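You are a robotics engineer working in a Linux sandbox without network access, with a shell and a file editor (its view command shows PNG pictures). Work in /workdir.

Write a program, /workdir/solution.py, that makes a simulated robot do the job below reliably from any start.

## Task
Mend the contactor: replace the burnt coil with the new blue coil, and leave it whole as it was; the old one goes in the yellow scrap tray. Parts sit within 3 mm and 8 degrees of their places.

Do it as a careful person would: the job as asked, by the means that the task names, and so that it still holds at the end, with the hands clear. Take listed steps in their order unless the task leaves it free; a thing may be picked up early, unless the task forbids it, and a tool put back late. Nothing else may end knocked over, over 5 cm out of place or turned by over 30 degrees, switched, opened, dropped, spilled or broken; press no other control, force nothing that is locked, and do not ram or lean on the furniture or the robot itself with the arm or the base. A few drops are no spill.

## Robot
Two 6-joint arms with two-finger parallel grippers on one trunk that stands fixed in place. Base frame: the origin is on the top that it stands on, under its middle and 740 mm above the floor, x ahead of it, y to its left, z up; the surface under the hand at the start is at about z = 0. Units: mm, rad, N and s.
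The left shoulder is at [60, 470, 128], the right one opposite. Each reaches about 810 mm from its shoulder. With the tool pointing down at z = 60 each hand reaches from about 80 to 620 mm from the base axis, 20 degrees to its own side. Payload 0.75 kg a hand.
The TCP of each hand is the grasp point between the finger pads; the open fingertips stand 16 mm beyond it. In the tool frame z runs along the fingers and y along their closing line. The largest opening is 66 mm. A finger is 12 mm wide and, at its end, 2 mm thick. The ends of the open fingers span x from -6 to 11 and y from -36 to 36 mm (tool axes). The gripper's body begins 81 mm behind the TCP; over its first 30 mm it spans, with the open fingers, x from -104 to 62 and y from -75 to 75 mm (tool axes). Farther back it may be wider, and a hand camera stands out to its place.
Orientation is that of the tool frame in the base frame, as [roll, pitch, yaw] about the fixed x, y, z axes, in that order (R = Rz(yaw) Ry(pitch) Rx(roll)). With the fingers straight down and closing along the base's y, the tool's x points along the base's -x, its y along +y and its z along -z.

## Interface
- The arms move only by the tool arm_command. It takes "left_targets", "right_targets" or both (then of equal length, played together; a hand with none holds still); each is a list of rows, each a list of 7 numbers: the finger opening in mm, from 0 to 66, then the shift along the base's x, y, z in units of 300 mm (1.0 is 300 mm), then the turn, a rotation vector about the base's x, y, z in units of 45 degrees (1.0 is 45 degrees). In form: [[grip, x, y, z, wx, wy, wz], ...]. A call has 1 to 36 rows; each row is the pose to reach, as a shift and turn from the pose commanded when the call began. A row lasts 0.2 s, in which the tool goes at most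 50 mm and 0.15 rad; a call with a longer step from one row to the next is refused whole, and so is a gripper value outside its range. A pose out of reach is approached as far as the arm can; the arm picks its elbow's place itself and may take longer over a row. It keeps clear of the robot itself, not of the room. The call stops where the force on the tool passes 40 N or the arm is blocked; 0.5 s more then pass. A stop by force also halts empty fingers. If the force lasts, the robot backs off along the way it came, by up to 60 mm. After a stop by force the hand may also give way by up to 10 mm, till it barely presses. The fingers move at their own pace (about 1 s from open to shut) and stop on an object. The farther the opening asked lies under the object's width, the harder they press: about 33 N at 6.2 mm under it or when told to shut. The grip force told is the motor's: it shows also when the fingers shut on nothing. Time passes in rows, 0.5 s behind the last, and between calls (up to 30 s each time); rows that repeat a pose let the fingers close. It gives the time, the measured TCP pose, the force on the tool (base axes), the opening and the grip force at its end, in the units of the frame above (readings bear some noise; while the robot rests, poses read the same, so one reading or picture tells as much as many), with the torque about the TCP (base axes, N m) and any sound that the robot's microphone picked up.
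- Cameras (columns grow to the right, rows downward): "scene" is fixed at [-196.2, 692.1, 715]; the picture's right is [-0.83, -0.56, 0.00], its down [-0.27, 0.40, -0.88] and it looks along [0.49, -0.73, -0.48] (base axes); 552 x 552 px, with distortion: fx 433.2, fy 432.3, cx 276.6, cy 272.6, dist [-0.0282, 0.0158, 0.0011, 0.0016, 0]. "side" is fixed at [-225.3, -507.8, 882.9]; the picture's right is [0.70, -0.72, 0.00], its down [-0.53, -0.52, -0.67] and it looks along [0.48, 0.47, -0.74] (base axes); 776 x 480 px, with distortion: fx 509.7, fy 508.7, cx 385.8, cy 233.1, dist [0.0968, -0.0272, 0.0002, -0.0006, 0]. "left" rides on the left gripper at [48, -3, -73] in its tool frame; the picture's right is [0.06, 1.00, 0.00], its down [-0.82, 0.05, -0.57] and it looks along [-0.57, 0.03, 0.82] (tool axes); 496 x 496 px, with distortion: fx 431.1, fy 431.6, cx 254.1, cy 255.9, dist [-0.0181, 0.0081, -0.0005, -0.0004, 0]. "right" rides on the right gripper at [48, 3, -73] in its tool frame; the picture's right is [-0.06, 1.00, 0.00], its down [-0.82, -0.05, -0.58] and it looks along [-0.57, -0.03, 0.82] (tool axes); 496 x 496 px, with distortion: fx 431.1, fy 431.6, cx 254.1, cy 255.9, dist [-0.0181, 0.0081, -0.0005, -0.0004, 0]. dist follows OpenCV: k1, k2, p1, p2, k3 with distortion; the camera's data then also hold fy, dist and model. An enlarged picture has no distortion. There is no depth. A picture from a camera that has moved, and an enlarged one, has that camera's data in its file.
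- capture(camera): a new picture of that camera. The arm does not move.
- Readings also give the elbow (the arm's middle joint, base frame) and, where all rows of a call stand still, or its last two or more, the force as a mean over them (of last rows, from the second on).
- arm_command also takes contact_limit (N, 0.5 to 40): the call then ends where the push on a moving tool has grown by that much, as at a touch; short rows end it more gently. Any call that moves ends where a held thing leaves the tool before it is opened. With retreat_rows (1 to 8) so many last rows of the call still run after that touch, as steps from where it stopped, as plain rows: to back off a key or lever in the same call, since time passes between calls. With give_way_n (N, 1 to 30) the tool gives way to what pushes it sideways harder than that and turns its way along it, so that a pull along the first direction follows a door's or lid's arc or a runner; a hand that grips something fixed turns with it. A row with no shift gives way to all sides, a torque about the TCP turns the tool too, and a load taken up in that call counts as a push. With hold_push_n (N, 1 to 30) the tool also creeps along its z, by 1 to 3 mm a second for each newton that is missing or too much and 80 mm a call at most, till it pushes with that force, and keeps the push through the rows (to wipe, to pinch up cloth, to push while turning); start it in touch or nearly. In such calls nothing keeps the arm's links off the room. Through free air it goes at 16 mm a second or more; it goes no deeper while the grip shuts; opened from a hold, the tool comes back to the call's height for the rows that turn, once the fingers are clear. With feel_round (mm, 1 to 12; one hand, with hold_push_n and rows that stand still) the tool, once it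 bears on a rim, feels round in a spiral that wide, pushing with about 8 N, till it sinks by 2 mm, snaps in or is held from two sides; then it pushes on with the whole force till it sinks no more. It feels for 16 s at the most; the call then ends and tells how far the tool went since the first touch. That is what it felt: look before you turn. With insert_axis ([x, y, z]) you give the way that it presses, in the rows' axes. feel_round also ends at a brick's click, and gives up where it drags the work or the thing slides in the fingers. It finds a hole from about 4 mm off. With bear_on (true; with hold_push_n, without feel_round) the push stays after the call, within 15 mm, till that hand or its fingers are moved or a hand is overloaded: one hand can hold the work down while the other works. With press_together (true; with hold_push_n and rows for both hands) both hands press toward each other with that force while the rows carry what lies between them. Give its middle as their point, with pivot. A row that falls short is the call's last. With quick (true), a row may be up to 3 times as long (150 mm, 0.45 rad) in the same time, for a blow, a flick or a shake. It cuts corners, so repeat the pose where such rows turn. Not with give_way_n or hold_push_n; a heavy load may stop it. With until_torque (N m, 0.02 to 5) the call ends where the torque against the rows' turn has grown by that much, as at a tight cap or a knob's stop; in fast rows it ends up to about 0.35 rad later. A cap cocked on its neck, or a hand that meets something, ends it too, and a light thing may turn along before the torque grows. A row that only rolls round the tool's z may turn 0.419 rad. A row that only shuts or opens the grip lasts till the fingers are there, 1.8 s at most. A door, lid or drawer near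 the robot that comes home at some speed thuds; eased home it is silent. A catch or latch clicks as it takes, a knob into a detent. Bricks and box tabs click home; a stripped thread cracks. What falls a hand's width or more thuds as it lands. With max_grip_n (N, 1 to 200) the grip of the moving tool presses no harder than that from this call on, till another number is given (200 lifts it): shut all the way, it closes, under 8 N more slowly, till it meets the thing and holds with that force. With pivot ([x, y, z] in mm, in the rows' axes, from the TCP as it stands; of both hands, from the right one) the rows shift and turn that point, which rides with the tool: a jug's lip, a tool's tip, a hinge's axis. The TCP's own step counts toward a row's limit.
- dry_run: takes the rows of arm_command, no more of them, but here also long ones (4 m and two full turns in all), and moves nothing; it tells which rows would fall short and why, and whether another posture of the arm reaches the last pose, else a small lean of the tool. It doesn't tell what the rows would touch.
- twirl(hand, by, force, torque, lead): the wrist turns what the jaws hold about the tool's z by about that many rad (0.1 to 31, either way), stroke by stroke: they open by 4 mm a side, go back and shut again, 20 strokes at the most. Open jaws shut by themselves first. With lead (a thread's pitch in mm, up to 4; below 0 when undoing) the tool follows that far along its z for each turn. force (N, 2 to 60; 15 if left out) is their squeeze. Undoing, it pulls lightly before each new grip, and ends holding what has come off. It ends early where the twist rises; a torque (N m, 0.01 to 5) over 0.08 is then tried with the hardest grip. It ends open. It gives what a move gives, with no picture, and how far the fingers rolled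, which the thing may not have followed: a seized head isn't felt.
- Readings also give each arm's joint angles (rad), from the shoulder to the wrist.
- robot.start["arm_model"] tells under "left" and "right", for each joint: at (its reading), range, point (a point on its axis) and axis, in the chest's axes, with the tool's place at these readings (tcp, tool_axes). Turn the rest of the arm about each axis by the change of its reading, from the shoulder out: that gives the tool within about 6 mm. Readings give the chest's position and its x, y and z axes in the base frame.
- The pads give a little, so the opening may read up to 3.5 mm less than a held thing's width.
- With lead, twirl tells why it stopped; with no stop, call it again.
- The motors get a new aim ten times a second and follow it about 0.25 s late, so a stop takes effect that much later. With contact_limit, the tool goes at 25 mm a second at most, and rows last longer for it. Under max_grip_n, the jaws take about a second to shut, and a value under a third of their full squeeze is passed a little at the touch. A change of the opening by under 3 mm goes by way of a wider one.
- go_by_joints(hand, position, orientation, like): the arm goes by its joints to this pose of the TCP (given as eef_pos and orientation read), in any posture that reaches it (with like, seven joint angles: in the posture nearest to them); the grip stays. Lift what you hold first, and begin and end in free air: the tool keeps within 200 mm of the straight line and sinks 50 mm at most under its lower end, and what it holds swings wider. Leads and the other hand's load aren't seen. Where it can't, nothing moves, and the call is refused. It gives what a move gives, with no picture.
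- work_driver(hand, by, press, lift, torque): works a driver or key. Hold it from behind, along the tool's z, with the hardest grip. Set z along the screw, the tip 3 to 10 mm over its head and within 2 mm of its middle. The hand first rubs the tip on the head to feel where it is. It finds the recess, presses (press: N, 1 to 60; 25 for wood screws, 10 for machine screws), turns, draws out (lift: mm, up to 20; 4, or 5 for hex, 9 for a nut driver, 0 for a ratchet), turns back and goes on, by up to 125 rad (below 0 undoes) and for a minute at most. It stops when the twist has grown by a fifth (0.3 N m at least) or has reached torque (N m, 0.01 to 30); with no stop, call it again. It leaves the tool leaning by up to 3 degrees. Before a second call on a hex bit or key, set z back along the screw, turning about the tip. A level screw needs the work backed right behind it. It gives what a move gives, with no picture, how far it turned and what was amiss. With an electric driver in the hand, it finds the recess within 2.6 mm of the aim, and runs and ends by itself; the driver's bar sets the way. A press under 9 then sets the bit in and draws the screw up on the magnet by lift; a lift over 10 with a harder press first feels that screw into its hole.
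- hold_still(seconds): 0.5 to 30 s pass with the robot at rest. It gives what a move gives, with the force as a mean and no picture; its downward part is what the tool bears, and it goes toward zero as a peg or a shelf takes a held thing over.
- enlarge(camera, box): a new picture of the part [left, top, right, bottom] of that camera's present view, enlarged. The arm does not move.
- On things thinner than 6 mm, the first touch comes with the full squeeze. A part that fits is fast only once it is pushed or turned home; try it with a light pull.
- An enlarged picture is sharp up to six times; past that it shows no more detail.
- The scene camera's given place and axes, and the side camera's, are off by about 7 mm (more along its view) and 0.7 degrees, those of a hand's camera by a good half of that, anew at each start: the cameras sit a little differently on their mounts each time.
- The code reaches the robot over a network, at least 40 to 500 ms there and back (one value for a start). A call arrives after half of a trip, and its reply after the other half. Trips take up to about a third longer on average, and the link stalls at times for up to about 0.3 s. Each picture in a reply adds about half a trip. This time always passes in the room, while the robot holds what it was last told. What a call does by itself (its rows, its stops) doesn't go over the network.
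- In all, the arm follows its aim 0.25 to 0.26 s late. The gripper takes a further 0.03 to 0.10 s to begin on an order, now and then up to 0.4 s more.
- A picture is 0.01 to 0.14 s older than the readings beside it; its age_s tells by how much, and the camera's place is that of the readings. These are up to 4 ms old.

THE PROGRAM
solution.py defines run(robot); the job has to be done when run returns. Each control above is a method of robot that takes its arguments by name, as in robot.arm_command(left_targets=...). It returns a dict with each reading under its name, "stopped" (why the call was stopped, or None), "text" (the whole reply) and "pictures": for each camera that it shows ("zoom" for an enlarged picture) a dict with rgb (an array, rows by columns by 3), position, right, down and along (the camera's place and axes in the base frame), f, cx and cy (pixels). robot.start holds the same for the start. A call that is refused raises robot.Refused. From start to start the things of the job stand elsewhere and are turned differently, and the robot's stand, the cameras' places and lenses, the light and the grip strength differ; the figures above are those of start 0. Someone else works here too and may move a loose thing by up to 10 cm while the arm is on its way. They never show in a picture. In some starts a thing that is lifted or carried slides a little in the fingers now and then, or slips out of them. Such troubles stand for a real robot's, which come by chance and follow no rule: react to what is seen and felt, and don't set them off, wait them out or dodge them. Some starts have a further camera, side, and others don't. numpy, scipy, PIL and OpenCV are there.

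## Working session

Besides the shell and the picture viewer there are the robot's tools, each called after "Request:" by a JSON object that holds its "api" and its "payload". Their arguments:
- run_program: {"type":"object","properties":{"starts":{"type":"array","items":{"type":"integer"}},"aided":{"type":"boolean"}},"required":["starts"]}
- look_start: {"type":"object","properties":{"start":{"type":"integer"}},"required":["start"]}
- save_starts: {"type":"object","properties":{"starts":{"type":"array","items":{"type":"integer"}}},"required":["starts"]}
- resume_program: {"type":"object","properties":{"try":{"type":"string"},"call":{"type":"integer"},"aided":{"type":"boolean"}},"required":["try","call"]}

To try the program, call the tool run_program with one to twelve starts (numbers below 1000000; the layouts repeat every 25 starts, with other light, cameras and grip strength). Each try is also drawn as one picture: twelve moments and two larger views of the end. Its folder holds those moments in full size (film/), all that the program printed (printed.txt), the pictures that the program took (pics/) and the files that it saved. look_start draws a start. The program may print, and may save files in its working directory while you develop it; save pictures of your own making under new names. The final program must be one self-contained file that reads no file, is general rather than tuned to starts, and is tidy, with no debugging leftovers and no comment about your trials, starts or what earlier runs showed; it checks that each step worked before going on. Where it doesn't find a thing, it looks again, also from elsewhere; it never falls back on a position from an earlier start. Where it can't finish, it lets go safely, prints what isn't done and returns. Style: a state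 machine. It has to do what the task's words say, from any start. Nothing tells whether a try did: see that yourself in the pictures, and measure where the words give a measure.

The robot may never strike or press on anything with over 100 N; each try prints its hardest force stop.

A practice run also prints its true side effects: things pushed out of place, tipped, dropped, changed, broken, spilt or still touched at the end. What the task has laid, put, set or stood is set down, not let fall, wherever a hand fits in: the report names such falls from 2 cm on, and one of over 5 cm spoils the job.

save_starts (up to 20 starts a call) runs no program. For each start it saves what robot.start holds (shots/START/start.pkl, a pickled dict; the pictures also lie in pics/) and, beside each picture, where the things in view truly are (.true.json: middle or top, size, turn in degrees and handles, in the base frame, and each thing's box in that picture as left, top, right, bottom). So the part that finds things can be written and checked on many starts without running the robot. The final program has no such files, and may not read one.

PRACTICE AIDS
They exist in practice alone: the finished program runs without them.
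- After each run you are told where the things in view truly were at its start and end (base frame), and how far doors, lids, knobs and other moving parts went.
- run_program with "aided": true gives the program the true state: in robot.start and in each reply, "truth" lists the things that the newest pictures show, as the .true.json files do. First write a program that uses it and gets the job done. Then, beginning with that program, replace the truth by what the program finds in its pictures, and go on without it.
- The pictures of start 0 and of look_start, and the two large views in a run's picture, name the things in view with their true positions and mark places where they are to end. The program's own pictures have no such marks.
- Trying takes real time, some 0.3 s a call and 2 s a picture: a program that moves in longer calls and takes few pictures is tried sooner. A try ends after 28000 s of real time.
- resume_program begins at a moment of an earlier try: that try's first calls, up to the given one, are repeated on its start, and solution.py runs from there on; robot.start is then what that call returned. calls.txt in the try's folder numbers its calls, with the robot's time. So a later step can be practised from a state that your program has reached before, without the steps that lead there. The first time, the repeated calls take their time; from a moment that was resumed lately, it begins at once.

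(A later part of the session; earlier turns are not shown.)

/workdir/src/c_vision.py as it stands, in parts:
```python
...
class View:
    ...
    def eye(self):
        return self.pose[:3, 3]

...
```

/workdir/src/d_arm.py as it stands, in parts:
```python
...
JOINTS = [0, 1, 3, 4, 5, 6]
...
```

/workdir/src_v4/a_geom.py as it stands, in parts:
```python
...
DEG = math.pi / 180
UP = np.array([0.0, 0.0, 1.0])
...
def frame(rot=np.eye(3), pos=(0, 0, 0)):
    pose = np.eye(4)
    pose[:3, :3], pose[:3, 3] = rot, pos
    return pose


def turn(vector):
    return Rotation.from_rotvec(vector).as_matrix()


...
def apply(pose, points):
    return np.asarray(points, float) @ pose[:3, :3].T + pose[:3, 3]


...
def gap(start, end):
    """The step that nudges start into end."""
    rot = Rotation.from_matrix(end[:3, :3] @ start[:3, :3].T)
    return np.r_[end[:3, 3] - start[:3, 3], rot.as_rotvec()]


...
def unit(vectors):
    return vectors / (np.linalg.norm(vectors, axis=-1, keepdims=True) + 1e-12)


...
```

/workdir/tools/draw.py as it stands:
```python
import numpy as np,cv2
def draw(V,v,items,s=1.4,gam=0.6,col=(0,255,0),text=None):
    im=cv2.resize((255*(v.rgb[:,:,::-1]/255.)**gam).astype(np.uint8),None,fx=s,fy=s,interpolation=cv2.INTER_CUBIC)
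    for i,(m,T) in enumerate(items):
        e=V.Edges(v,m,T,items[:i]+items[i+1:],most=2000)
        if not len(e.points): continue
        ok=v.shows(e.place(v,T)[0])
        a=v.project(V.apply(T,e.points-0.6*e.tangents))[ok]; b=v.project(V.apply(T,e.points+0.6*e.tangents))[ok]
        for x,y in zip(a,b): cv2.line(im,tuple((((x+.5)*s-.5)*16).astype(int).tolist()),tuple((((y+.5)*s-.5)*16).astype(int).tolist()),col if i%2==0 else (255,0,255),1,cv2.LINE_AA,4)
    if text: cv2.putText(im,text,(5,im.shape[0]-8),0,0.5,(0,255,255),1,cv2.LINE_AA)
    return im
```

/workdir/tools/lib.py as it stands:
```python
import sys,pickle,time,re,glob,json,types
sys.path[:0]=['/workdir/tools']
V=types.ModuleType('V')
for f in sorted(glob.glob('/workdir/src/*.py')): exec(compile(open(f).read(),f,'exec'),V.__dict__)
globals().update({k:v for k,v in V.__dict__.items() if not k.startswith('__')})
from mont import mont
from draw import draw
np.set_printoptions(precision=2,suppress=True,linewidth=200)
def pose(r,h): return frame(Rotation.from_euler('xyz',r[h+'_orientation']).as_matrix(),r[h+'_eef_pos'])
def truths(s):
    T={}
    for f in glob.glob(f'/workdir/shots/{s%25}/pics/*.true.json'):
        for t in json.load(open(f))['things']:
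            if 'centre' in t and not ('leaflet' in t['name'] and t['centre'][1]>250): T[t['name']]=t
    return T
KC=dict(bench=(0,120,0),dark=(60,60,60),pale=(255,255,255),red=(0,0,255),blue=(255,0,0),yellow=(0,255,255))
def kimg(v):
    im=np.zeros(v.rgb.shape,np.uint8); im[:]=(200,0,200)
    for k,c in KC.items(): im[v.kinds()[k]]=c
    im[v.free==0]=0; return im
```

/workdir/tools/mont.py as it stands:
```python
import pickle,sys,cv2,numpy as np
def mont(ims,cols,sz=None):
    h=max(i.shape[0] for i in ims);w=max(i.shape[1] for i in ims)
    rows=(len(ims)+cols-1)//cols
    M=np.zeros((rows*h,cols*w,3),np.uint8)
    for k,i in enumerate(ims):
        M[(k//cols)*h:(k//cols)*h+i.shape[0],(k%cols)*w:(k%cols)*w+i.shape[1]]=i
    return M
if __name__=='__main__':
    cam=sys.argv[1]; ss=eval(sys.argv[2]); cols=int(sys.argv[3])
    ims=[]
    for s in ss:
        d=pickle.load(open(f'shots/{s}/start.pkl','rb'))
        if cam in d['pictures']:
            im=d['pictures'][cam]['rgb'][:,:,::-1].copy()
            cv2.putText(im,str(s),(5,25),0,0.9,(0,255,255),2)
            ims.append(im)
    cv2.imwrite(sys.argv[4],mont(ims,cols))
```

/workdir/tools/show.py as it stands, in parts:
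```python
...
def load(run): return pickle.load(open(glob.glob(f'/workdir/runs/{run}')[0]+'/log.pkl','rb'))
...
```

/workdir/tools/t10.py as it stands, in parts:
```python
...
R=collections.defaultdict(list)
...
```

Request:
{"api": "run_program", "payload": {"starts": [129,130,131,132,133,134,135,136,137,138,139,140], "aided": true}}

```text
start 129: the program ran to its end; ended at 989 s after 521 calls; force stops 0; side effects: none; picture: runs/036_start129/film.png
truly, at the start (base frame, mm): new blue coil middle [125.0, 43.0, 13.0], turned -72.0 degrees; white coil retainer middle [250.0, -70.0, 51.0], turned -90.0 degrees; red armature middle [250.0, -70.0, 72.0], turned -90.0 degrees; grey arc cover middle [250.0, -70.0, 90.0], turned -90.0 degrees; burnt coil middle [250.0, -70.0, 33.0], turned -90.0 degrees; scrap tray top [318.0, -303.0, 4.0], turned -84.0 degrees; leaflet middle [547.0, -41.0, 133.0], turned -81.0 degrees; clear fuse cover middle [320.0, 210.0, 18.0], turned -90.0 degrees; clear fuse cover middle [320.0, 270.0, 18.0], turned -90.0 degrees; green fuse middle [220.0, 225.0, 15.0], turned -90.0 degrees; red fuse middle [220.0, 271.0, 15.0], turned -90.0 degrees; yellow scrap tray middle [318.0, -303.0, 15.0], turned -84.0 degrees; clear fuse cover middle [320.0, 330.0, 18.0], turned -90.0 degrees; green fuse middle [220.0, 317.0, 15.0], turned -90.0 degrees; insulating tape middle [495.0, -400.0, 10.0], turned 90.0 degrees
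truly, at the end (base frame, mm): new blue coil middle [251.0, -69.0, 33.0], turned -90.0 degrees; white coil retainer middle [250.0, -70.0, 51.0], turned -90.0 degrees; red armature middle [251.0, -69.0, 72.0], turned -90.0 degrees; grey arc cover middle [250.0, -70.0, 90.0], turned -90.0 degrees; burnt coil middle [320.0, -305.0, 17.0], turned -114.0 degrees; scrap tray top [318.0, -303.0, 4.0], turned -84.0 degrees; clear fuse cover middle [320.0, 330.0, 18.0], turned -90.0 degrees; yellow scrap tray middle [318.0, -303.0, 15.0], turned -84.0 degrees; clear fuse cover middle [320.0, 270.0, 18.0], turned -90.0 degrees; green fuse middle [220.0, 317.0, 15.0], turned -90.0 degrees; red fuse middle [220.0, 271.0, 15.0], turned -90.0 degrees; clear fuse cover middle [320.0, 210.0, 18.0], turned -90.0 degrees; green fuse middle [220.0, 225.0, 15.0], turned -90.0 degrees; insulating tape middle [495.0, -400.0, 10.0], turned 90.0 degrees; leaflet middle [554.0, 510.0, 133.0], turned -90.0 degrees; marker pen middle [595.0, -470.0, 9.0], turned 115.0 degrees
PARK: the arc cover slipped out of the fingers
PARK: the armature slipped out of the fingers
GRASP: the fingers do not get to the armature
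GRASP: the fingers did not get the armature
GRASP: the fingers did not get the armature
GRASP: the fingers do not get to the armature
PARK: the retainer slipped out of the fingers
LIFT: the burnt coil slipped out of the fingers
The contactor is mended and the burnt coil lies in the scrap tray.

start 130: the program ran to its end; ended at 652 s after 419 calls; force stops 0; side effects: none; picture: runs/036_start130/film.png
truly, at the start (base frame, mm): new blue coil middle [311.0, 90.0, 13.0], turned 43.0 degrees; white coil retainer middle [250.0, -70.0, 51.0], turned -90.0 degrees; red armature middle [250.0, -70.0, 72.0], turned -90.0 degrees; grey arc cover middle [250.0, -70.0, 90.0], turned -90.0 degrees; burnt coil middle [250.0, -70.0, 33.0], turned -90.0 degrees; scrap tray top [136.0, -283.0, 4.0], turned -114.0 degrees; leaflet middle [491.0, -106.0, 133.0], turned -89.0 degrees; clear fuse cover middle [320.0, 210.0, 18.0], turned -90.0 degrees; green fuse middle [220.0, 225.0, 15.0], turned -90.0 degrees; yellow scrap tray middle [136.0, -283.0, 15.0], turned -114.0 degrees; clear fuse cover middle [320.0, 270.0, 18.0], turned -90.0 degrees; red fuse middle [220.0, 271.0, 15.0], turned -90.0 degrees; insulating tape middle [495.0, -400.0, 10.0], turned 90.0 degrees; green fuse middle [220.0, 317.0, 15.0], turned -90.0 degrees; clear fuse cover middle [320.0, 330.0, 18.0], turned -90.0 degrees; marker pen middle [595.0, -470.0, 9.0], turned 115.0 degrees
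truly, at the end (base frame, mm): new blue coil middle [250.0, -69.0, 33.0], turned 90.0 degrees; white coil retainer middle [251.0, -70.0, 51.0], turned 89.0 degrees; red armature middle [250.0, -69.0, 72.0], turned -90.0 degrees; grey arc cover middle [250.0, -70.0, 90.0], turned -90.0 degrees; burnt coil middle [138.0, -284.0, 17.0], turned 96.0 degrees; scrap tray top [136.0, -283.0, 4.0], turned -114.0 degrees; clear fuse cover middle [320.0, 330.0, 18.0], turned -90.0 degrees; green fuse middle [220.0, 317.0, 15.0], turned -90.0 degrees; clear fuse cover middle [320.0, 270.0, 18.0], turned -90.0 degrees; red fuse middle [220.0, 271.0, 15.0], turned -90.0 degrees; clear fuse cover middle [320.0, 210.0, 18.0], turned -90.0 degrees; green fuse middle [220.0, 225.0, 15.0], turned -90.0 degrees; insulating tape middle [495.0, -400.0, 10.0], turned 90.0 degrees; yellow scrap tray middle [136.0, -283.0, 15.0], turned -114.0 degrees; leaflet middle [554.0, 510.0, 133.0], turned -90.0 degrees; leaflet middle [491.0, -106.0, 133.0], turned -89.0 degrees
PARK: the retainer slipped out of the fingers
GRASP: the fingers did not get the retainer
GRASP: the fingers did not get the retainer
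SCRAP: the burnt coil slipped out of the fingers
The contactor is mended and the burnt coil lies in the scrap tray.

start 131: the program ran to its end; ended at 632 s after 348 calls; force stops 0; side effects: none; picture: runs/036_start131/film.png
truly, at the start (base frame, mm): new blue coil middle [310.0, 51.0, 13.0], turned -157.0 degrees; white coil retainer middle [250.0, -70.0, 51.0], turned -90.0 degrees; red armature middle [250.0, -70.0, 72.0], turned -90.0 degrees; grey arc cover middle [250.0, -70.0, 90.0], turned -90.0 degrees; burnt coil middle [250.0, -70.0, 33.0], turned -90.0 degrees; scrap tray top [133.0, -291.0, 4.0], turned -101.0 degrees; clear fuse cover middle [320.0, 210.0, 18.0], turned -90.0 degrees; green fuse middle [220.0, 225.0, 15.0], turned -90.0 degrees; clear fuse cover middle [320.0, 270.0, 18.0], turned -90.0 degrees; leaflet middle [553.0, -68.0, 133.0], turned -94.0 degrees; red fuse middle [220.0, 271.0, 15.0], turned -90.0 degrees; yellow scrap tray middle [133.0, -291.0, 15.0], turned -101.0 degrees; insulating tape middle [495.0, -400.0, 10.0], turned 90.0 degrees; green fuse middle [220.0, 317.0, 15.0], turned -90.0 degrees; clear fuse cover middle [320.0, 330.0, 18.0], turned -90.0 degrees; marker pen middle [595.0, -470.0, 9.0], turned 115.0 degrees
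truly, at the end (base frame, mm): new blue coil middle [250.0, -70.0, 33.0], turned 90.0 degrees; white coil retainer middle [249.0, -70.0, 51.0], turned -90.0 degrees; red armature middle [251.0, -69.0, 72.0], turned -90.0 degrees; grey arc cover middle [250.0, -70.0, 90.0], turned -90.0 degrees; burnt coil middle [133.0, -291.0, 17.0], turned -101.0 degrees; scrap tray top [133.0, -291.0, 4.0], turned -101.0 degrees; clear fuse cover middle [320.0, 330.0, 18.0], turned -90.0 degrees; green fuse middle [220.0, 317.0, 15.0], turned -90.0 degrees; clear fuse cover middle [320.0, 270.0, 18.0], turned -90.0 degrees; red fuse middle [220.0, 271.0, 15.0], turned -90.0 degrees; clear fuse cover middle [320.0, 210.0, 18.0], turned -90.0 degrees; insulating tape middle [495.0, -400.0, 10.0], turned 90.0 degrees; green fuse middle [220.0, 225.0, 15.0], turned -90.0 degrees; leaflet middle [554.0, 510.0, 133.0], turned -90.0 degrees; yellow scrap tray middle [133.0, -291.0, 15.0], turned -101.0 degrees; marker pen middle [595.0, -470.0, 9.0], turned 115.0 degrees
PARK: the new coil slipped out of the fingers
PARK: the armature slipped out of the fingers
LIFT: the burnt coil slipped out of the fingers
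LIFT: the retainer slipped out of the fingers
The contactor is mended and the burnt coil lies in the scrap tray.

start 132: the program ran to its end; ended at 980 s after 497 calls; force stops 0; side effects: none; picture: runs/036_start132/film.png
truly, at the start (base frame, mm): new blue coil middle [223.0, 127.0, 13.0], turned -9.0 degrees; white coil retainer middle [250.0, -20.0, 51.0], turned -90.0 degrees; red armature middle [250.0, -20.0, 72.0], turned -90.0 degrees; grey arc cover middle [250.0, -20.0, 90.0], turned -90.0 degrees; burnt coil middle [250.0, -20.0, 33.0], turned -90.0 degrees; scrap tray top [126.0, -187.0, 4.0], turned -89.0 degrees; clear fuse cover middle [320.0, 260.0, 18.0], turned -90.0 degrees; leaflet middle [561.0, -37.0, 133.0], turned -101.0 degrees; yellow scrap tray middle [126.0, -187.0, 15.0], turned -89.0 degrees; green fuse middle [220.0, 275.0, 15.0], turned -90.0 degrees; clear fuse cover middle [320.0, 320.0, 18.0], turned -90.0 degrees; red fuse middle [220.0, 321.0, 15.0], turned -90.0 degrees; insulating tape middle [495.0, -350.0, 10.0], turned 90.0 degrees; clear fuse cover middle [320.0, 380.0, 18.0], turned -90.0 degrees; green fuse middle [220.0, 367.0, 15.0], turned -90.0 degrees
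truly, at the end (base frame, mm): new blue coil middle [250.0, -20.0, 33.0], turned -90.0 degrees; white coil retainer middle [250.0, -20.0, 51.0], turned -91.0 degrees; red armature middle [250.0, -20.0, 72.0], turned -90.0 degrees; grey arc cover middle [250.0, -20.0, 90.0], turned -90.0 degrees; burnt coil middle [124.0, -187.0, 17.0], turned -179.0 degrees; scrap tray top [126.0, -187.0, 4.0], turned -89.0 degrees; clear fuse cover middle [320.0, 380.0, 18.0], turned -90.0 degrees; clear fuse cover middle [320.0, 320.0, 18.0], turned -90.0 degrees; green fuse middle [220.0, 367.0, 15.0], turned -90.0 degrees; red fuse middle [220.0, 321.0, 15.0], turned -90.0 degrees; clear fuse cover middle [320.0, 260.0, 18.0], turned -90.0 degrees; green fuse middle [220.0, 275.0, 15.0], turned -90.0 degrees; insulating tape middle [495.0, -350.0, 10.0], turned 90.0 degrees; leaflet middle [554.0, 560.0, 133.0], turned -90.0 degrees; yellow scrap tray middle [126.0, -187.0, 15.0], turned -89.0 degrees; marker pen middle [595.0, -420.0, 9.0], turned 115.0 degrees
PARK: the new coil slipped out of the fingers
PARK: the armature slipped out of the fingers
GRASP: the fingers did not get the armature
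GRASP: the fingers did not get the armature
OFFER: the armature slipped out of the fingers
PARK: the retainer slipped out of the fingers
SCRAP: the burnt coil slipped out of the fingers
The contactor is mended and the burnt coil lies in the scrap tray.

start 133: the program ran to its end; ended at 540 s after 349 calls; force stops 0; side effects: none; picture: runs/036_start133/film.png
truly, at the start (base frame, mm): new blue coil middle [113.0, -33.0, 13.0], turned 64.0 degrees; white coil retainer middle [250.0, -70.0, 51.0], turned -90.0 degrees; red armature middle [250.0, -70.0, 72.0], turned -90.0 degrees; grey arc cover middle [250.0, -70.0, 90.0], turned -90.0 degrees; burnt coil middle [250.0, -70.0, 33.0], turned -90.0 degrees; scrap tray top [329.0, -310.0, 4.0], turned -56.0 degrees; leaflet middle [554.0, 510.0, 133.0], turned -90.0 degrees; yellow scrap tray middle [329.0, -310.0, 15.0], turned -56.0 degrees; clear fuse cover middle [320.0, 330.0, 18.0], turned -90.0 degrees; clear fuse cover middle [320.0, 270.0, 18.0], turned -90.0 degrees; insulating tape middle [495.0, -400.0, 10.0], turned 90.0 degrees; green fuse middle [220.0, 317.0, 15.0], turned -90.0 degrees; red fuse middle [220.0, 271.0, 15.0], turned -90.0 degrees; clear fuse cover middle [320.0, 210.0, 18.0], turned -90.0 degrees; green fuse middle [220.0, 225.0, 15.0], turned -90.0 degrees; leaflet middle [543.0, 31.0, 133.0], turned -84.0 degrees
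truly, at the end (base frame, mm): new blue coil middle [251.0, -69.0, 33.0], turned 90.0 degrees; white coil retainer middle [250.0, -70.0, 51.0], turned -91.0 degrees; red armature middle [250.0, -69.0, 72.0], turned -90.0 degrees; grey arc cover middle [250.0, -70.0, 90.0], turned -90.0 degrees; burnt coil middle [329.0, -310.0, 17.0], turned -116.0 degrees; scrap tray top [329.0, -310.0, 4.0], turned -56.0 degrees; clear fuse cover middle [320.0, 330.0, 18.0], turned -90.0 degrees; yellow scrap tray middle [329.0, -310.0, 15.0], turned -56.0 degrees; green fuse middle [220.0, 317.0, 15.0], turned -90.0 degrees; clear fuse cover middle [320.0, 270.0, 18.0], turned -90.0 degrees; red fuse middle [220.0, 271.0, 15.0], turned -90.0 degrees; clear fuse cover middle [320.0, 210.0, 18.0], turned -90.0 degrees; insulating tape middle [495.0, -400.0, 10.0], turned 90.0 degrees; green fuse middle [220.0, 225.0, 15.0], turned -90.0 degrees; leaflet middle [554.0, 510.0, 133.0], turned -90.0 degrees; marker pen middle [595.0, -470.0, 9.0], turned 115.0 degrees
PARK: the new coil slipped out of the fingers
PARK: the armature slipped out of the fingers
FIT: the new coil slipped out of the fingers
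FIT: the retainer slipped out of the fingers
The contactor is mended and the burnt coil lies in the scrap tray.

start 134: the program ran to its end; ended at 733 s after 464 calls; force stops 0; side effects: none; picture: runs/036_start134/film.png
truly, at the start (base frame, mm): new blue coil middle [62.0, 114.0, 13.0], turned -61.0 degrees; white coil retainer middle [250.0, -70.0, 51.0], turned -90.0 degrees; red armature middle [250.0, -70.0, 72.0], turned -90.0 degrees; grey arc cover middle [250.0, -70.0, 90.0], turned -90.0 degrees; burnt coil middle [250.0, -70.0, 33.0], turned -90.0 degrees; scrap tray top [189.0, -265.0, 4.0], turned -95.0 degrees; leaflet middle [554.0, 510.0, 133.0], turned -90.0 degrees; yellow scrap tray middle [189.0, -265.0, 15.0], turned -95.0 degrees; clear fuse cover middle [320.0, 330.0, 18.0], turned -90.0 degrees; clear fuse cover middle [320.0, 270.0, 18.0], turned -90.0 degrees; insulating tape middle [495.0, -400.0, 10.0], turned 90.0 degrees; green fuse middle [220.0, 317.0, 15.0], turned -90.0 degrees; red fuse middle [220.0, 271.0, 15.0], turned -90.0 degrees; clear fuse cover middle [320.0, 210.0, 18.0], turned -90.0 degrees; leaflet middle [543.0, -34.0, 133.0], turned -107.0 degrees; green fuse middle [220.0, 225.0, 15.0], turned -90.0 degrees
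truly, at the end (base frame, mm): new blue coil middle [250.0, -70.0, 33.0], turned -90.0 degrees; white coil retainer middle [251.0, -69.0, 51.0], turned -90.0 degrees; red armature middle [250.0, -69.0, 72.0], turned -90.0 degrees; grey arc cover middle [250.0, -70.0, 90.0], turned -90.0 degrees; burnt coil middle [191.0, -268.0, 17.0], turned -96.0 degrees; scrap tray top [189.0, -265.0, 4.0], turned -95.0 degrees; clear fuse cover middle [320.0, 330.0, 18.0], turned -90.0 degrees; clear fuse cover middle [320.0, 270.0, 18.0], turned -90.0 degrees; green fuse middle [220.0, 317.0, 15.0], turned -90.0 degrees; red fuse middle [220.0, 271.0, 15.0], turned -90.0 degrees; insulating tape middle [495.0, -400.0, 10.0], turned 90.0 degrees; clear fuse cover middle [320.0, 210.0, 18.0], turned -90.0 degrees; leaflet middle [554.0, 510.0, 133.0], turned -90.0 degrees; yellow scrap tray middle [189.0, -265.0, 15.0], turned -95.0 degrees; green fuse middle [220.0, 225.0, 15.0], turned -90.0 degrees; marker pen middle [595.0, -470.0, 9.0], turned 115.0 degrees
PARK: the new coil slipped out of the fingers
FIT: the new coil slipped out of the fingers
GRASP: the new coil is no longer under the hand
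FIT: the retainer slipped out of the fingers
FIT: the armature slipped out of the fingers
The contactor is mended and the burnt coil lies in the scrap tray.

start 135: the program ran to its end; ended at 612 s after 378 calls; force stops 0; side effects: none; picture: runs/036_start135/film.png
truly, at the start (base frame, mm): new blue coil middle [244.0, 84.0, 13.0], turned 85.0 degrees; white coil retainer middle [250.0, -70.0, 51.0], turned -90.0 degrees; red armature middle [250.0, -70.0, 72.0], turned -90.0 degrees; grey arc cover middle [250.0, -70.0, 90.0], turned -90.0 degrees; burnt coil middle [250.0, -70.0, 33.0], turned -90.0 degrees; scrap tray top [192.0, -307.0, 4.0], turned -118.0 degrees; leaflet middle [497.0, -72.0, 133.0], turned -91.0 degrees; clear fuse cover middle [320.0, 210.0, 18.0], turned -90.0 degrees; green fuse middle [220.0, 225.0, 15.0], turned -90.0 degrees; yellow scrap tray middle [192.0, -307.0, 15.0], turned -118.0 degrees; clear fuse cover middle [320.0, 270.0, 18.0], turned -90.0 degrees; red fuse middle [220.0, 271.0, 15.0], turned -90.0 degrees; green fuse middle [220.0, 317.0, 15.0], turned -90.0 degrees; clear fuse cover middle [320.0, 330.0, 18.0], turned -90.0 degrees; insulating tape middle [495.0, -400.0, 10.0], turned 90.0 degrees
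truly, at the end (base frame, mm): new blue coil middle [250.0, -70.0, 33.0], turned 90.0 degrees; white coil retainer middle [250.0, -70.0, 51.0], turned -90.0 degrees; red armature middle [250.0, -69.0, 72.0], turned -90.0 degrees; grey arc cover middle [250.0, -70.0, 90.0], turned -90.0 degrees; burnt coil middle [192.0, -310.0, 17.0], turned -117.0 degrees; scrap tray top [192.0, -307.0, 4.0], turned -118.0 degrees; clear fuse cover middle [320.0, 330.0, 18.0], turned -90.0 degrees; green fuse middle [220.0, 317.0, 15.0], turned -90.0 degrees; clear fuse cover middle [320.0, 270.0, 18.0], turned -90.0 degrees; red fuse middle [220.0, 271.0, 15.0], turned -90.0 degrees; yellow scrap tray middle [192.0, -307.0, 15.0], turned -118.0 degrees; clear fuse cover middle [320.0, 210.0, 18.0], turned -90.0 degrees; insulating tape middle [495.0, -400.0, 10.0], turned 90.0 degrees; green fuse middle [220.0, 225.0, 15.0], turned -90.0 degrees; leaflet middle [554.0, 510.0, 133.0], turned -90.0 degrees; marker pen middle [595.0, -470.0, 9.0], turned 115.0 degrees
PARK: the arc cover slipped out of the fingers
PARK: the armature slipped out of the fingers
PARK: the retainer slipped out of the fingers
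FIT: the retainer slipped out of the fingers
The contactor is mended and the burnt coil lies in the scrap tray.

start 136: the program ran to its end; ended at 568 s after 303 calls; force stops 0; side effects: none; picture: runs/036_start136/film.png
truly, at the start (base frame, mm): new blue coil middle [130.0, -122.0, 13.0], turned 72.0 degrees; white coil retainer middle [250.0, -70.0, 51.0], turned -90.0 degrees; red armature middle [250.0, -70.0, 72.0], turned -90.0 degrees; grey arc cover middle [250.0, -70.0, 90.0], turned -90.0 degrees; burnt coil middle [250.0, -70.0, 33.0], turned -90.0 degrees; scrap tray top [310.0, -315.0, 4.0], turned -89.0 degrees; leaflet middle [554.0, 510.0, 133.0], turned -90.0 degrees; yellow scrap tray middle [310.0, -315.0, 15.0], turned -89.0 degrees; clear fuse cover middle [320.0, 330.0, 18.0], turned -90.0 degrees; clear fuse cover middle [320.0, 270.0, 18.0], turned -90.0 degrees; green fuse middle [220.0, 317.0, 15.0], turned -90.0 degrees; insulating tape middle [495.0, -400.0, 10.0], turned 90.0 degrees; red fuse middle [220.0, 271.0, 15.0], turned -90.0 degrees; clear fuse cover middle [320.0, 210.0, 18.0], turned -90.0 degrees; green fuse middle [220.0, 225.0, 15.0], turned -90.0 degrees; leaflet middle [553.0, -10.0, 133.0], turned -103.0 degrees
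truly, at the end (base frame, mm): new blue coil middle [250.0, -69.0, 33.0], turned 90.0 degrees; white coil retainer middle [250.0, -70.0, 51.0], turned -90.0 degrees; red armature middle [251.0, -68.0, 72.0], turned -90.0 degrees; grey arc cover middle [250.0, -70.0, 90.0], turned -90.0 degrees; burnt coil middle [312.0, -316.0, 17.0], turned -120.0 degrees; scrap tray top [310.0, -315.0, 4.0], turned -89.0 degrees; clear fuse cover middle [320.0, 330.0, 18.0], turned -90.0 degrees; yellow scrap tray middle [310.0, -315.0, 15.0], turned -89.0 degrees; green fuse middle [220.0, 317.0, 15.0], turned -90.0 degrees; clear fuse cover middle [320.0, 270.0, 18.0], turned -90.0 degrees; red fuse middle [220.0, 271.0, 15.0], turned -90.0 degrees; clear fuse cover middle [320.0, 210.0, 18.0], turned -90.0 degrees; green fuse middle [220.0, 225.0, 15.0], turned -90.0 degrees; insulating tape middle [495.0, -400.0, 10.0], turned 90.0 degrees; leaflet middle [554.0, 510.0, 133.0], turned -90.0 degrees; marker pen middle [595.0, -470.0, 9.0], turned 115.0 degrees
PARK: the arc cover slipped out of the fingers
PARK: the armature slipped out of the fingers
PARK: the retainer slipped out of the fingers
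FIT: the new coil slipped out of the fingers
The contactor is mended and the burnt coil lies in the scrap tray.

start 137: the program ran to its end; ended at 773 s after 411 calls; force stops 1, the hardest at 40 N; side effects: none; picture: runs/036_start137/film.png
truly, at the start (base frame, mm): new blue coil middle [358.0, -85.0, 13.0], turned 78.0 degrees; white coil retainer middle [250.0, -20.0, 51.0], turned -90.0 degrees; grey arc cover middle [250.0, -20.0, 90.0], turned -90.0 degrees; burnt coil middle [250.0, -20.0, 33.0], turned -90.0 degrees; scrap tray top [204.0, -217.0, 4.0], turned -90.0 degrees; leaflet middle [523.0, -55.0, 133.0], turned -84.0 degrees; yellow scrap tray middle [204.0, -217.0, 15.0], turned -90.0 degrees; clear fuse cover middle [320.0, 260.0, 18.0], turned -90.0 degrees; green fuse middle [220.0, 275.0, 15.0], turned -90.0 degrees; clear fuse cover middle [320.0, 320.0, 18.0], turned -90.0 degrees; red fuse middle [220.0, 321.0, 15.0], turned -90.0 degrees; insulating tape middle [495.0, -350.0, 10.0], turned 90.0 degrees; clear fuse cover middle [320.0, 380.0, 18.0], turned -90.0 degrees
truly, at the end (base frame, mm): new blue coil middle [250.0, -20.0, 33.0], turned 90.0 degrees; white coil retainer middle [251.0, -19.0, 51.0], turned -90.0 degrees; grey arc cover middle [250.0, -20.0, 90.0], turned -90.0 degrees; burnt coil middle [202.0, -216.0, 17.0], turned -90.0 degrees; scrap tray top [204.0, -217.0, 4.0], turned -90.0 degrees; clear fuse cover middle [320.0, 380.0, 18.0], turned -90.0 degrees; clear fuse cover middle [320.0, 320.0, 18.0], turned -90.0 degrees; red fuse middle [220.0, 321.0, 15.0], turned -90.0 degrees; clear fuse cover middle [320.0, 260.0, 18.0], turned -90.0 degrees; green fuse middle [220.0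, 275.0, 15.0], turned -90.0 degrees; insulating tape middle [495.0, -350.0, 10.0], turned 90.0 degrees; yellow scrap tray middle [204.0, -217.0, 15.0], turned -90.0 degrees; leaflet middle [554.0, 560.0, 133.0], turned -90.0 degrees; marker pen middle [595.0, -420.0, 9.0], turned 115.0 degrees; leaflet middle [523.0, -55.0, 133.0], turned -84.0 degrees
PARK: the arc cover slipped out of the fingers
FIT: the new coil slipped out of the fingers
FIT: the arc cover slipped out of the fingers
OFFER: the left arm was stopped: stopped in row 4 (left hand): the force on the tool passed its limit at 40 N (the readings are from after the stop); the commanded pose is now the measured one
OFFER: it found no way there; nothing moved
OFFER: it found no way there; nothing moved
OFFER: it found no way there; nothing moved
The contactor is mended and the burnt coil lies in the scrap tray.

start 138: the program ran to its end; ended at 681 s after 404 calls; force stops 0; side effects: none; picture: runs/036_start138/film.png
truly, at the start (base frame, mm): new blue coil middle [101.0, -61.0, 13.0], turned 16.0 degrees; white coil retainer middle [250.0, -70.0, 51.0], turned -90.0 degrees; red armature middle [250.0, -70.0, 72.0], turned -90.0 degrees; grey arc cover middle [250.0, -70.0, 90.0], turned -90.0 degrees; burnt coil middle [250.0, -70.0, 33.0], turned -90.0 degrees; scrap tray top [267.0, -281.0, 4.0], turned -124.0 degrees; clear fuse cover middle [320.0, 210.0, 18.0], turned -90.0 degrees; green fuse middle [220.0, 225.0, 15.0], turned -90.0 degrees; leaflet middle [536.0, -116.0, 133.0], turned -87.0 degrees; clear fuse cover middle [320.0, 270.0, 18.0], turned -90.0 degrees; yellow scrap tray middle [267.0, -281.0, 15.0], turned -124.0 degrees; red fuse middle [220.0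, 271.0, 15.0], turned -90.0 degrees; green fuse middle [220.0, 317.0, 15.0], turned -90.0 degrees; insulating tape middle [495.0, -400.0, 10.0], turned 90.0 degrees
truly, at the end (base frame, mm): new blue coil middle [250.0, -69.0, 33.0], turned 90.0 degrees; white coil retainer middle [250.0, -70.0, 51.0], turned -90.0 degrees; red armature middle [250.0, -69.0, 72.0], turned -90.0 degrees; grey arc cover middle [250.0, -70.0, 90.0], turned -90.0 degrees; burnt coil middle [266.0, -280.0, 17.0], turned -123.0 degrees; scrap tray top [267.0, -281.0, 4.0], turned -124.0 degrees; green fuse middle [220.0, 317.0, 15.0], turned -90.0 degrees; clear fuse cover middle [320.0, 270.0, 18.0], turned -90.0 degrees; yellow scrap tray middle [267.0, -281.0, 15.0], turned -124.0 degrees; red fuse middle [220.0, 271.0, 15.0], turned -90.0 degrees; clear fuse cover middle [320.0, 210.0, 18.0], turned -90.0 degrees; insulating tape middle [495.0, -400.0, 10.0], turned 90.0 degrees; green fuse middle [220.0, 225.0, 15.0], turned -90.0 degrees; leaflet middle [554.0, 510.0, 133.0], turned -90.0 degrees; marker pen middle [595.0, -470.0, 9.0], turned 115.0 degrees; leaflet middle [536.0, -116.0, 133.0], turned -87.0 degrees
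PARK: the armature slipped out of the fingers
PARK: the retainer slipped out of the fingers
FIT: the new coil slipped out of the fingers
FIT: the retainer slipped out of the fingers
GRASP: the retainer is no longer under the hand
FIT: the retainer slipped out of the fingers
The contactor is mended and the burnt coil lies in the scrap tray.

start 139: the program ran to its end; ended at 373 s after 163 calls; force stops 0; side effects: none; picture: runs/036_start139/film.png
truly, at the start (base frame, mm): new blue coil middle [283.0, 56.0, 13.0], turned -98.0 degrees; white coil retainer middle [250.0, -70.0, 51.0], turned -90.0 degrees; grey arc cover middle [250.0, -70.0, 90.0], turned -90.0 degrees; burnt coil middle [250.0, -70.0, 33.0], turned -90.0 degrees; scrap tray top [186.0, -313.0, 4.0], turned -56.0 degrees; leaflet middle [502.0, -63.0, 133.0], turned -75.0 degrees; clear fuse cover middle [320.0, 210.0, 18.0], turned -90.0 degrees; yellow scrap tray middle [186.0, -313.0, 15.0], turned -56.0 degrees; green fuse middle [220.0, 225.0, 15.0], turned -90.0 degrees; clear fuse cover middle [320.0, 270.0, 18.0], turned -90.0 degrees; red fuse middle [220.0, 271.0, 15.0], turned -90.0 degrees; insulating tape middle [495.0, -400.0, 10.0], turned 90.0 degrees; clear fuse cover middle [320.0, 330.0, 18.0], turned -90.0 degrees; green fuse middle [220.0, 317.0, 15.0], turned -90.0 degrees; marker pen middle [595.0, -470.0, 9.0], turned 115.0 degrees
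truly, at the end (base frame, mm): new blue coil middle [112.0, -90.0, 13.0], turned -89.0 degrees; white coil retainer middle [250.0, -70.0, 51.0], turned -90.0 degrees; red armature middle [250.0, -70.0, 72.0], turned -90.0 degrees; grey arc cover middle [255.0, 44.0, 14.0], turned -85.0 degrees; burnt coil middle [250.0, -70.0, 33.0], turned -90.0 degrees; scrap tray top [186.0, -313.0, 4.0], turned -56.0 degrees; clear fuse cover middle [320.0, 330.0, 18.0], turned -90.0 degrees; green fuse middle [220.0, 317.0, 15.0], turned -90.0 degrees; clear fuse cover middle [320.0, 270.0, 18.0], turned -90.0 degrees; red fuse middle [220.0, 271.0, 15.0], turned -90.0 degrees; yellow scrap tray middle [186.0, -313.0, 15.0], turned -56.0 degrees; clear fuse cover middle [320.0, 210.0, 18.0], turned -90.0 degrees; insulating tape middle [495.0, -400.0, 10.0], turned 90.0 degrees; green fuse middle [220.0, 225.0, 15.0], turned -90.0 degrees; leaflet middle [554.0, 510.0, 133.0], turned -90.0 degrees; marker pen middle [595.0, -470.0, 9.0], turned 115.0 degrees
PARK: the arc cover slipped out of the fingers
OFFER: it found no way there; nothing moved
OFFER: it found no way there; nothing moved
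GRASP: the arc cover is no longer under the hand
OFFER: it found no way there; nothing moved
OFFER: it found no way there; nothing moved
OFFER: it found no way there; nothing moved
OFFER: it found no way there; nothing moved
Not done: park the arc cover, park the armature, park the retainer, scrap the burnt coil, fit the new coil, fit the retainer, fit the armature, fit the arc cover

start 140: the program ran to its end; ended at 721 s after 387 calls; force stops 0; side effects: none; picture: runs/036_start140/film.png
truly, at the start (base frame, mm): new blue coil middle [152.0, 4.0, 13.0], turned -86.0 degrees; white coil retainer middle [250.0, -70.0, 51.0], turned -90.0 degrees; grey arc cover middle [250.0, -70.0, 90.0], turned -90.0 degrees; burnt coil middle [250.0, -70.0, 33.0], turned -90.0 degrees; scrap tray top [267.0, -311.0, 4.0], turned -102.0 degrees; leaflet middle [554.0, 510.0, 133.0], turned -90.0 degrees; insulating tape middle [495.0, -400.0, 10.0], turned 90.0 degrees; clear fuse cover middle [320.0, 330.0, 18.0], turned -90.0 degrees; yellow scrap tray middle [267.0, -311.0, 15.0], turned -102.0 degrees; clear fuse cover middle [320.0, 270.0, 18.0], turned -90.0 degrees; green fuse middle [220.0, 317.0, 15.0], turned -90.0 degrees; marker pen middle [595.0, -470.0, 9.0], turned 115.0 degrees; red fuse middle [220.0, 271.0, 15.0], turned -90.0 degrees; clear fuse cover middle [320.0, 210.0, 18.0], turned -90.0 degrees; green fuse middle [220.0, 225.0, 15.0], turned -90.0 degrees; leaflet middle [546.0, -47.0, 133.0], turned -91.0 degrees
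truly, at the end (base frame, mm): new blue coil middle [250.0, -69.0, 33.0], turned -90.0 degrees; white coil retainer middle [250.0, -69.0, 51.0], turned -90.0 degrees; grey arc cover middle [250.0, -70.0, 90.0], turned -90.0 degrees; burnt coil middle [269.0, -312.0, 17.0], turned 78.0 degrees; scrap tray top [267.0, -311.0, 4.0], turned -102.0 degrees; clear fuse cover middle [320.0, 330.0, 18.0], turned -90.0 degrees; clear fuse cover middle [320.0, 270.0, 18.0], turned -90.0 degrees; green fuse middle [220.0, 317.0, 15.0], turned -90.0 degrees; yellow scrap tray middle [267.0, -311.0, 15.0], turned -102.0 degrees; red fuse middle [220.0, 271.0, 15.0], turned -90.0 degrees; clear fuse cover middle [320.0, 210.0, 18.0], turned -90.0 degrees; insulating tape middle [495.0, -400.0, 10.0], turned 90.0 degrees; green fuse middle [220.0, 225.0, 15.0], turned -90.0 degrees; leaflet middle [554.0, 510.0, 133.0], turned -90.0 degrees; marker pen middle [595.0, -470.0, 9.0], turned 115.0 degrees; leaflet middle [546.0, -47.0, 133.0], turned -91.0 degrees
PARK: the armature slipped out of the fingers
PARK: the armature slipped out of the fingers
SCRAP: the burnt coil slipped out of the fingers
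FIT: the new coil slipped out of the fingers
FIT: the retainer slipped out of the fingers
The contactor is mended and the burnt coil lies in the scrap tray.
```

```bash
cd /workdir; grep -n -E "DROP|TRUE grey|SPOT|GRIP|!!|swing|== (OFFER|GRASP|RELEASE|GIVE)" runs/036_start139/trace.txt | cut -c1-170 | sed -n 3,60p; echo; grep -n -E "DROP|TRUE grey|SPOT|GRIP|!!|swing|stopped|== (OFFER|RELEASE|GIVE)" runs/036_start137/trace.txt | cut -c1-170 | tail -n 38
```

```text
21:  20.5   SPOT v5 new coil no 0s
26:  24.6   SPOT v6 scrap tray (182.4 -317.0 15.0 y124.2 t0.0) 1s
27:  24.6   SPOT v6 new coil no 0s
30:  28.7   SPOT v7 new coil no 0s
35:  33.1   SPOT v8 new coil (280.7 52.8 13.0 y-99.4 t0.0) 1s
38:  33.1   GRIP right across [ 0. -1.  0.] along [ 0.  0. -1.] at [-3.   0.  28.5] gape [66.   6.6] spare 2
42:  37.1 == GRASP new coil
77:  72.2 == GRASP arc cover
87:  83.7       TRUE grey arc cover [251.0, -71.0, 101.0] -90.0 1
91:  85.9 DROP arc cover (180.6 -1.8 105.6 y-90.5 t0.7)
92:  85.9 !! Setback('the arc cover slipped out of the fingers') 
98:  93.0       TRUE grey arc cover [103.0, 9.0, 12.0] -80.0 180
113:  93.0   SPOT v19 arc cover (102.1 6.0 12.7 y-80.9 t179.1) 24s
116:  93.0   GRIP left across [ 0. -1.  0.] along [-0.4  0.   0.9] at [21.3  0.   3.2] gape [66.   6.3] spare -0
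136: 127.3   SPOT v20 arc cover (112.3 17.3 15.9 y-87.2 t176.5) 24s
137: 127.3   GRIP left across [ 0. -1.  0.] along [0. 0. 1.] at [2.7 0.  1.9] gape [66.   6.3] spare 3
153: 155.3   SPOT v21 arc cover (101.7 6.8 12.4 y-81.1 t179.6) 22s
154: 155.3   GRIP left across [ 0. -1.  0.] along [-0.4  0.   0.9] at [21.2  0.   3. ] gape [66.   6.3] spare -0
169: 182.4   SPOT v22 arc cover (101.8 8.1 13.0 y-81.4 t179.0) 17s
170: 182.4 == GRASP arc cover
183: 213.2       TRUE grey arc cover [102.0, 10.0, 29.0] -80.0 179
185: 213.2 == OFFER arc cover
189: 226.2  l #82 swing (261.3 82.8 214.2 y19.2 t92.4) [0.8 0.  0.  2.4 2.2 1.1 0.6] 
191: 228.7       TRUE grey arc cover [237.0, 72.0, 218.0] 28.0 103
195: 233.0  r #86 swing (242.5 -261.3 240.1 y-122.5 t1.0) [ 0.8 -0.3  0.   1.8  0.   1.6 -0.2] 
196: 233.0 !! Refused('it found no way there; nothing moved') 
201: 238.9 == OFFER arc cover
203: 244.7  l #91 swing (235.8 248.7 230.0 y128.9 t2.5) [ 0.9 -0.3  0.   1.8  0.   1.6 -0.1] 
205: 249.9  l #93 swing (255.7 96.8 209.5 y21.2 t92.5) [0.7 0.  0.  2.4 2.2 1.2 0.5] 
207: 251.7       TRUE grey arc cover [238.0, 84.0, 216.0] 52.0 112
211: 255.9  r #97 swing (240.4 -262.8 236.8 y-122.9 t1.0) [ 0.9 -0.3  0.   1.8  0.   1.6 -0.1] 
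212: 255.9 !! Refused('it found no way there; nothing moved') 
218: 263.0 == OFFER arc cover
220: 269.0  l #103 swing (235.4 250.2 228.8 y129.1 t2.4) [ 0.9 -0.3  0.   1.8  0.   1.6 -0.1] 
222: 274.5  l #105 swing (250.3 -6.1 238.2 y-2.0 t89.4) [1.  0.1 0.  2.1 2.3 0.8 0.6] 
225: 280.3       TRUE grey arc cover [254.0, -23.0, 222.0] 140.0 69
229: 287.5  r #111 swing (247.8 -178.2 208.3 y75.4 t68.1) [ 0.7 -0.5  0.   2.5  1.6  0.6  1.2] 
232: 292.5       TRUE grey arc cover [253.0, -22.0, 222.0] 140.0 69
235: 292.5 == GRASP arc cover
249: 310.0       TRUE grey arc cover [253.0, -22.0, 223.0] 140.0 69
258: 318.9       TRUE grey arc cover [266.0, -15.0, 221.0] 147.0 72
260: 318.9 !! Setback('the arc cover is no longer under the hand') 
265: 327.4  r #140 swing (240.5 -266.1 232.2 y-123.1 t2.9) [ 0.9 -0.3  0.   1.8  0.   1.6 -0.1] 
267: 330.3 == OFFER arc cover
269: 332.8  l #143 swing (240.2 37.1 237.6 y2.0 t89.2) [0.9 0.  0.  2.2 2.2 0.9 3. ] 
270: 332.8 !! Refused('it found no way there; nothing moved') 
273: 334.3 == OFFER arc cover
275: 336.9  l #146 swing (237.7 70.3 237.1 y1.6 t89.7) [ 0.9 -0.1  0.   2.3  2.2  1.   3. ] 
276: 336.9 !! Refused('it found no way there; nothing moved') 
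279: 338.4 == OFFER arc cover
281: 341.0  l #149 swing (235.9 96.1 235.3 y1.4 t90.1) [ 0.8 -0.1  0.   2.4  2.2  1.   3. ] 
282: 341.0 !! Refused('it found no way there; nothing moved') 
285: 342.4 == OFFER arc cover
287: 345.0  l #152 swing (235.8 112.5 236.2 y0.8 t90.8) [ 0.7 -0.2  0.   2.5  2.1  1.1  3. ] 
288: 345.0 !! Refused('it found no way there; nothing moved') 
290: 345.0 == GIVE_UP arc cover
293: 348.2  l #155 swing (236.0 129.4 233.6 y0.4 t91.3) [ 0.7 -0.2  0.   2.5  2.1  1.1  3. ] 
299: 369.7  l #161 swing (236.8 249.8 229.2 y129.4 t2.2) [ 0.9 -0.3  0.   1.8  0.   1.6 -0.1] 

619: 583.9 == OFFER arc cover
623: 595.9  l #307 swing (238.0 88.2 225.6 y89.6 t93.5) [ 0.8 -0.   0.   2.4  2.2  1.1  0.6] 
625: 596.9       TRUE grey arc cover [249.0, 79.0, 219.0] 105.0 106
629: 600.6  r #311 swing (243.1 -261.4 238.4 y-122.9 t0.8) [ 0.9 -0.3  0.   1.8  0.   1.6 -0.1] 
630: 600.6 !! Refused('it found no way there; nothing moved') 
635: 606.6 == OFFER arc cover
637: 612.8  l #316 swing (236.5 263.7 231.9 y123.0 t2.5) [ 0.9 -0.3  0.   1.8 -0.   1.6 -0.1] 
639: 617.8  l #318 swing (238.7 85.1 222.8 y89.3 t93.7) [ 0.8 -0.   0.   2.4  2.2  1.1  0.6] 
641: 618.9       TRUE grey arc cover [250.0, 75.0, 219.0] 101.0 106
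646: 624.0  r #323 swing (242.2 -258.4 240.1 y-122.8 t0.6) [ 0.9 -0.3  0.   1.8  0.   1.6 -0.1] 
647: 624.0 !! Refused('it found no way there; nothing moved') 
653: 630.9 == OFFER arc cover
655: 637.0  l #329 swing (236.7 263.3 231.8 y122.2 t2.2) [ 0.9 -0.3  0.   1.8 -0.   1.6 -0.1] 
657: 641.9  l #331 swing (242.4 87.5 224.2 y99.6 t93.5) [ 0.8 -0.   0.   2.4  2.2  1.1  0.6] 
659: 643.0       TRUE grey arc cover [246.0, 75.0, 217.0] 83.0 105
663: 646.5  r #335 swing (241.3 -262.0 240.0 y-122.6 t1.5) [ 0.9 -0.3  0.   1.8  0.   1.6 -0.1] 
664: 646.5 !! Refused('it found no way there; nothing moved') 
669: 652.4 == OFFER arc cover
671: 658.8  l #340 swing (236.1 263.0 231.9 y122.2 t2.4) [ 0.9 -0.3  0.   1.8 -0.   1.6 -0.1] 
673: 664.0  l #342 swing (245.0 7.5 235.6 y107.9 t91.5) [1.  0.1 0.  2.2 2.3 0.9 0.6] 
676: 670.5       TRUE grey arc cover [242.0, -7.0, 223.0] 82.0 72
680: 677.2  r #348 swing (230.6 -147.3 239.0 y98.9 t69.1) [ 0.7 -0.4  0.   2.3  1.5  0.9  1.3] 
683: 679.7       TRUE grey arc cover [242.0, -7.0, 225.0] 82.0 72
690: 685.4       TRUE grey arc cover [242.0, -7.0, 226.0] 83.0 72
697: 691.5 == RELEASE arc cover
701: 699.3  l #362 swing (237.9 263.2 232.1 y122.3 t1.7) [ 0.9 -0.3  0.   1.8 -0.   1.6 -0.1] 
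706: 708.5  r #366 swing (243.5 -265.3 233.4 y-120.7 t3.4) [ 0.9 -0.3  0.   1.8 -0.   1.6 -0.1] 
710: 715.3       TRUE grey arc cover [139.0, -15.0, 49.0] -89.0 1
719: 723.4   GRIP right across [ 0. -1.  0.] along [ 0.  0. -1.] at [-3.  0. 22.] gape [66.   6.3] spare 20
723: 727.5       TRUE grey arc cover [138.0, -15.0, 12.0] -90.0 0
738: 738.9       TRUE grey arc cover [137.0, -15.0, 31.0] -90.0 1
746: 745.9       TRUE grey arc cover [250.0, -20.0, 107.0] -90.0 1
749: 748.1       TRUE grey arc cover [249.0, -20.0, 116.0] -90.0 0
752: 750.5       TRUE grey arc cover [250.0, -20.0, 109.0] -90.0 1
755: 752.8       TRUE grey arc cover [250.0, -20.0, 106.0] -90.0 1
758: 754.9       TRUE grey arc cover [250.0, -21.0, 101.0] -90.0 0
761: 757.4       TRUE grey arc cover [251.0, -20.0, 94.0] -90.0 0
764: 760.9       TRUE grey arc cover [250.0, -20.0, 90.0] -90.0 0
```

```bash
cd /workdir; cat > tools/ik.py <<'E'
from lib import *
from scipy.optimize import least_squares
S=pickle.load(open('/workdir/shots/0/start.pkl','rb'))
def fk(side,q):
    m=S['arm_model'][side]; M=np.eye(4); pts=[]
    for j,a in zip(JOINTS,q):
        p,ax=apply(M,m['point'][j]),M[:3,:3]@m['axis'][j]; R=turn(ax*(a-m['at'][j])); M=frame(R,p-R@p)@M; pts.append(p+S['chest position'])
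    return frame(pos=S['chest position'])@M@frame(np.array(m['tool_axes']).T,m['tcp']),np.array(pts)
def ik(side,T,q0):
    r=least_squares(lambda q:gap(fk(side,q)[0],T)*[1,1,1,200,200,200],q0); return r.x,r.cost,fk(side,r.x)[1]
if __name__=='__main__':
    m=S['arm_model']['right']
    for k in m: print(k,np.array(m[k]).round(2).tolist())
    for pitch in (-24,-12,0,12,24,40):
        for y in (-50,-110,-180):
            along=np.array([0,math.cos(pitch*DEG),-math.sin(pitch*DEG)]); top=unit(UP-along*along[2])
            T=frame(np.c_[top,np.cross(along,top),along],(240,y,230+135*math.sin(pitch*DEG)))
            q,c,p=ik('right',T,[0.8,0,2.2,2.2,1,0.6]); print(pitch,y,q,round(c,2),'wrist',p[4].round())
E
cd tools; python ik.py
```

```text
at [0.0, -0.34, 0.0, 1.61, -0.0, 1.88, 0.0]
range [[-3.05, 3.05], [-1.82, 1.22], [0.0, 0.0], [0.03, 3.11], [-3.05, 3.05], [-1.83, 2.2], [-3.05, 3.05]]
point [[60.0, -470.0, -48.0], [60.0, -470.0, 0.0], [60.0, -470.0, 0.0], [16.4, -470.1, 302.8], [207.3, -469.6, 362.5], [302.7, -469.4, 392.3], [301.6, -469.6, 287.6]]
axis [[0.0, 0.0, 1.0], [-0.0, 1.0, 0.0], [0.0, 0.0, 0.0], [-0.0, 1.0, 0.0], [0.95, 0.0, 0.3], [-0.0, 1.0, -0.0], [-0.01, -0.0, -1.0]]Traceback (most recent call last):
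  File "/workdir/tools/ik.py", line 13, in <module>
    for k in m: print(k,np.array(m[k]).round(2).tolist())
                        ~~~~~~~~~~~~~~~~~~~~^^^
numpy._core._exceptions._UFuncOutputCastingError: Cannot cast ufunc 'multiply' output from dtype('float64') to dtype('bool') with casting rule 'same_kind'
```

```bash
cd /workdir/tools; sed -i 's/for k in m: print(k,np.array(m\[k\]).round(2).tolist())/print({k:m[k] for k in m if k not in ("at","range","point","axis")})/' ik.py; python ik.py
```

```text
{'slides': [False, False, False, False, False, False, False], 'tcp': [300.7, -469.8, 192.6], 'tool_axes': [[-1.0, 0.0012, 0.0098], [0.0012, 1.0, -0.0023], [-0.0098, -0.0023, -0.9999]]}
-24 -50 [0.92 0.45 2.3  2.55 1.67 0.23] 0.0 wrist [ 240. -232.   94.]
-24 -110 [0.78 0.39 2.47 2.41 1.79 0.2 ] 0.0 wrist [ 240. -292.   94.]
-24 -180 [0.54 0.35 2.62 2.17 1.9  0.15] 0.0 wrist [ 240. -362.   94.]
-12 -50 [0.9  0.21 2.34 2.46 1.31 0.37] 0.0 wrist [ 240. -245.  160.]
-12 -110 [0.74 0.11 2.5  2.32 1.42 0.38] 0.0 wrist [ 240. -305.  160.]
-12 -180 [0.48 0.02 2.64 2.09 1.55 0.42] 0.0 wrist [ 240. -375.  160.]
0 -50 [ 0.89 -0.    2.29  2.25  0.95  0.62] 0.0 wrist [ 240. -250.  230.]
0 -110 [ 0.73 -0.13  2.44  2.11  1.06  0.68] 0.0 wrist [ 240. -310.  230.]
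0 -180 [ 0.46 -0.26  2.57  1.9   1.24  0.77] 0.0 wrist [ 240. -380.  230.]
12 -50 [ 0.9  -0.13  2.17  1.82  0.68  1.09] 0.0 wrist [ 240. -245.  300.]
12 -110 [ 0.74 -0.28  2.31  1.72  0.82  1.13] 0.0 wrist [ 240. -305.  300.]
12 -180 [ 0.48 -0.42  2.43  1.58  1.05  1.19] 0.0 wrist [ 240. -375.  300.]
24 -50 [ 0.92 -0.18  1.98  1.17  0.64  1.75] 0.0 wrist [ 240. -232.  366.]
24 -110 [ 0.78 -0.33  2.12  1.19  0.77  1.68] 0.0 wrist [ 240. -292.  366.]
24 -180 [ 0.54 -0.48  2.24  1.19  1.01  1.61] 0.0 wrist [ 240. -362.  366.]
40 -50 [ 0.98 -0.12  1.65  0.57  0.92  2.36] 0.0 wrist [ 240. -203.  445.]
40 -110 [ 0.86 -0.28  1.81  0.65  0.99  2.24] 0.0 wrist [ 240. -263.  445.]
40 -180 [ 0.65 -0.44  1.94  0.74  1.14  2.08] 0.0 wrist [ 240. -333.  445.]
```

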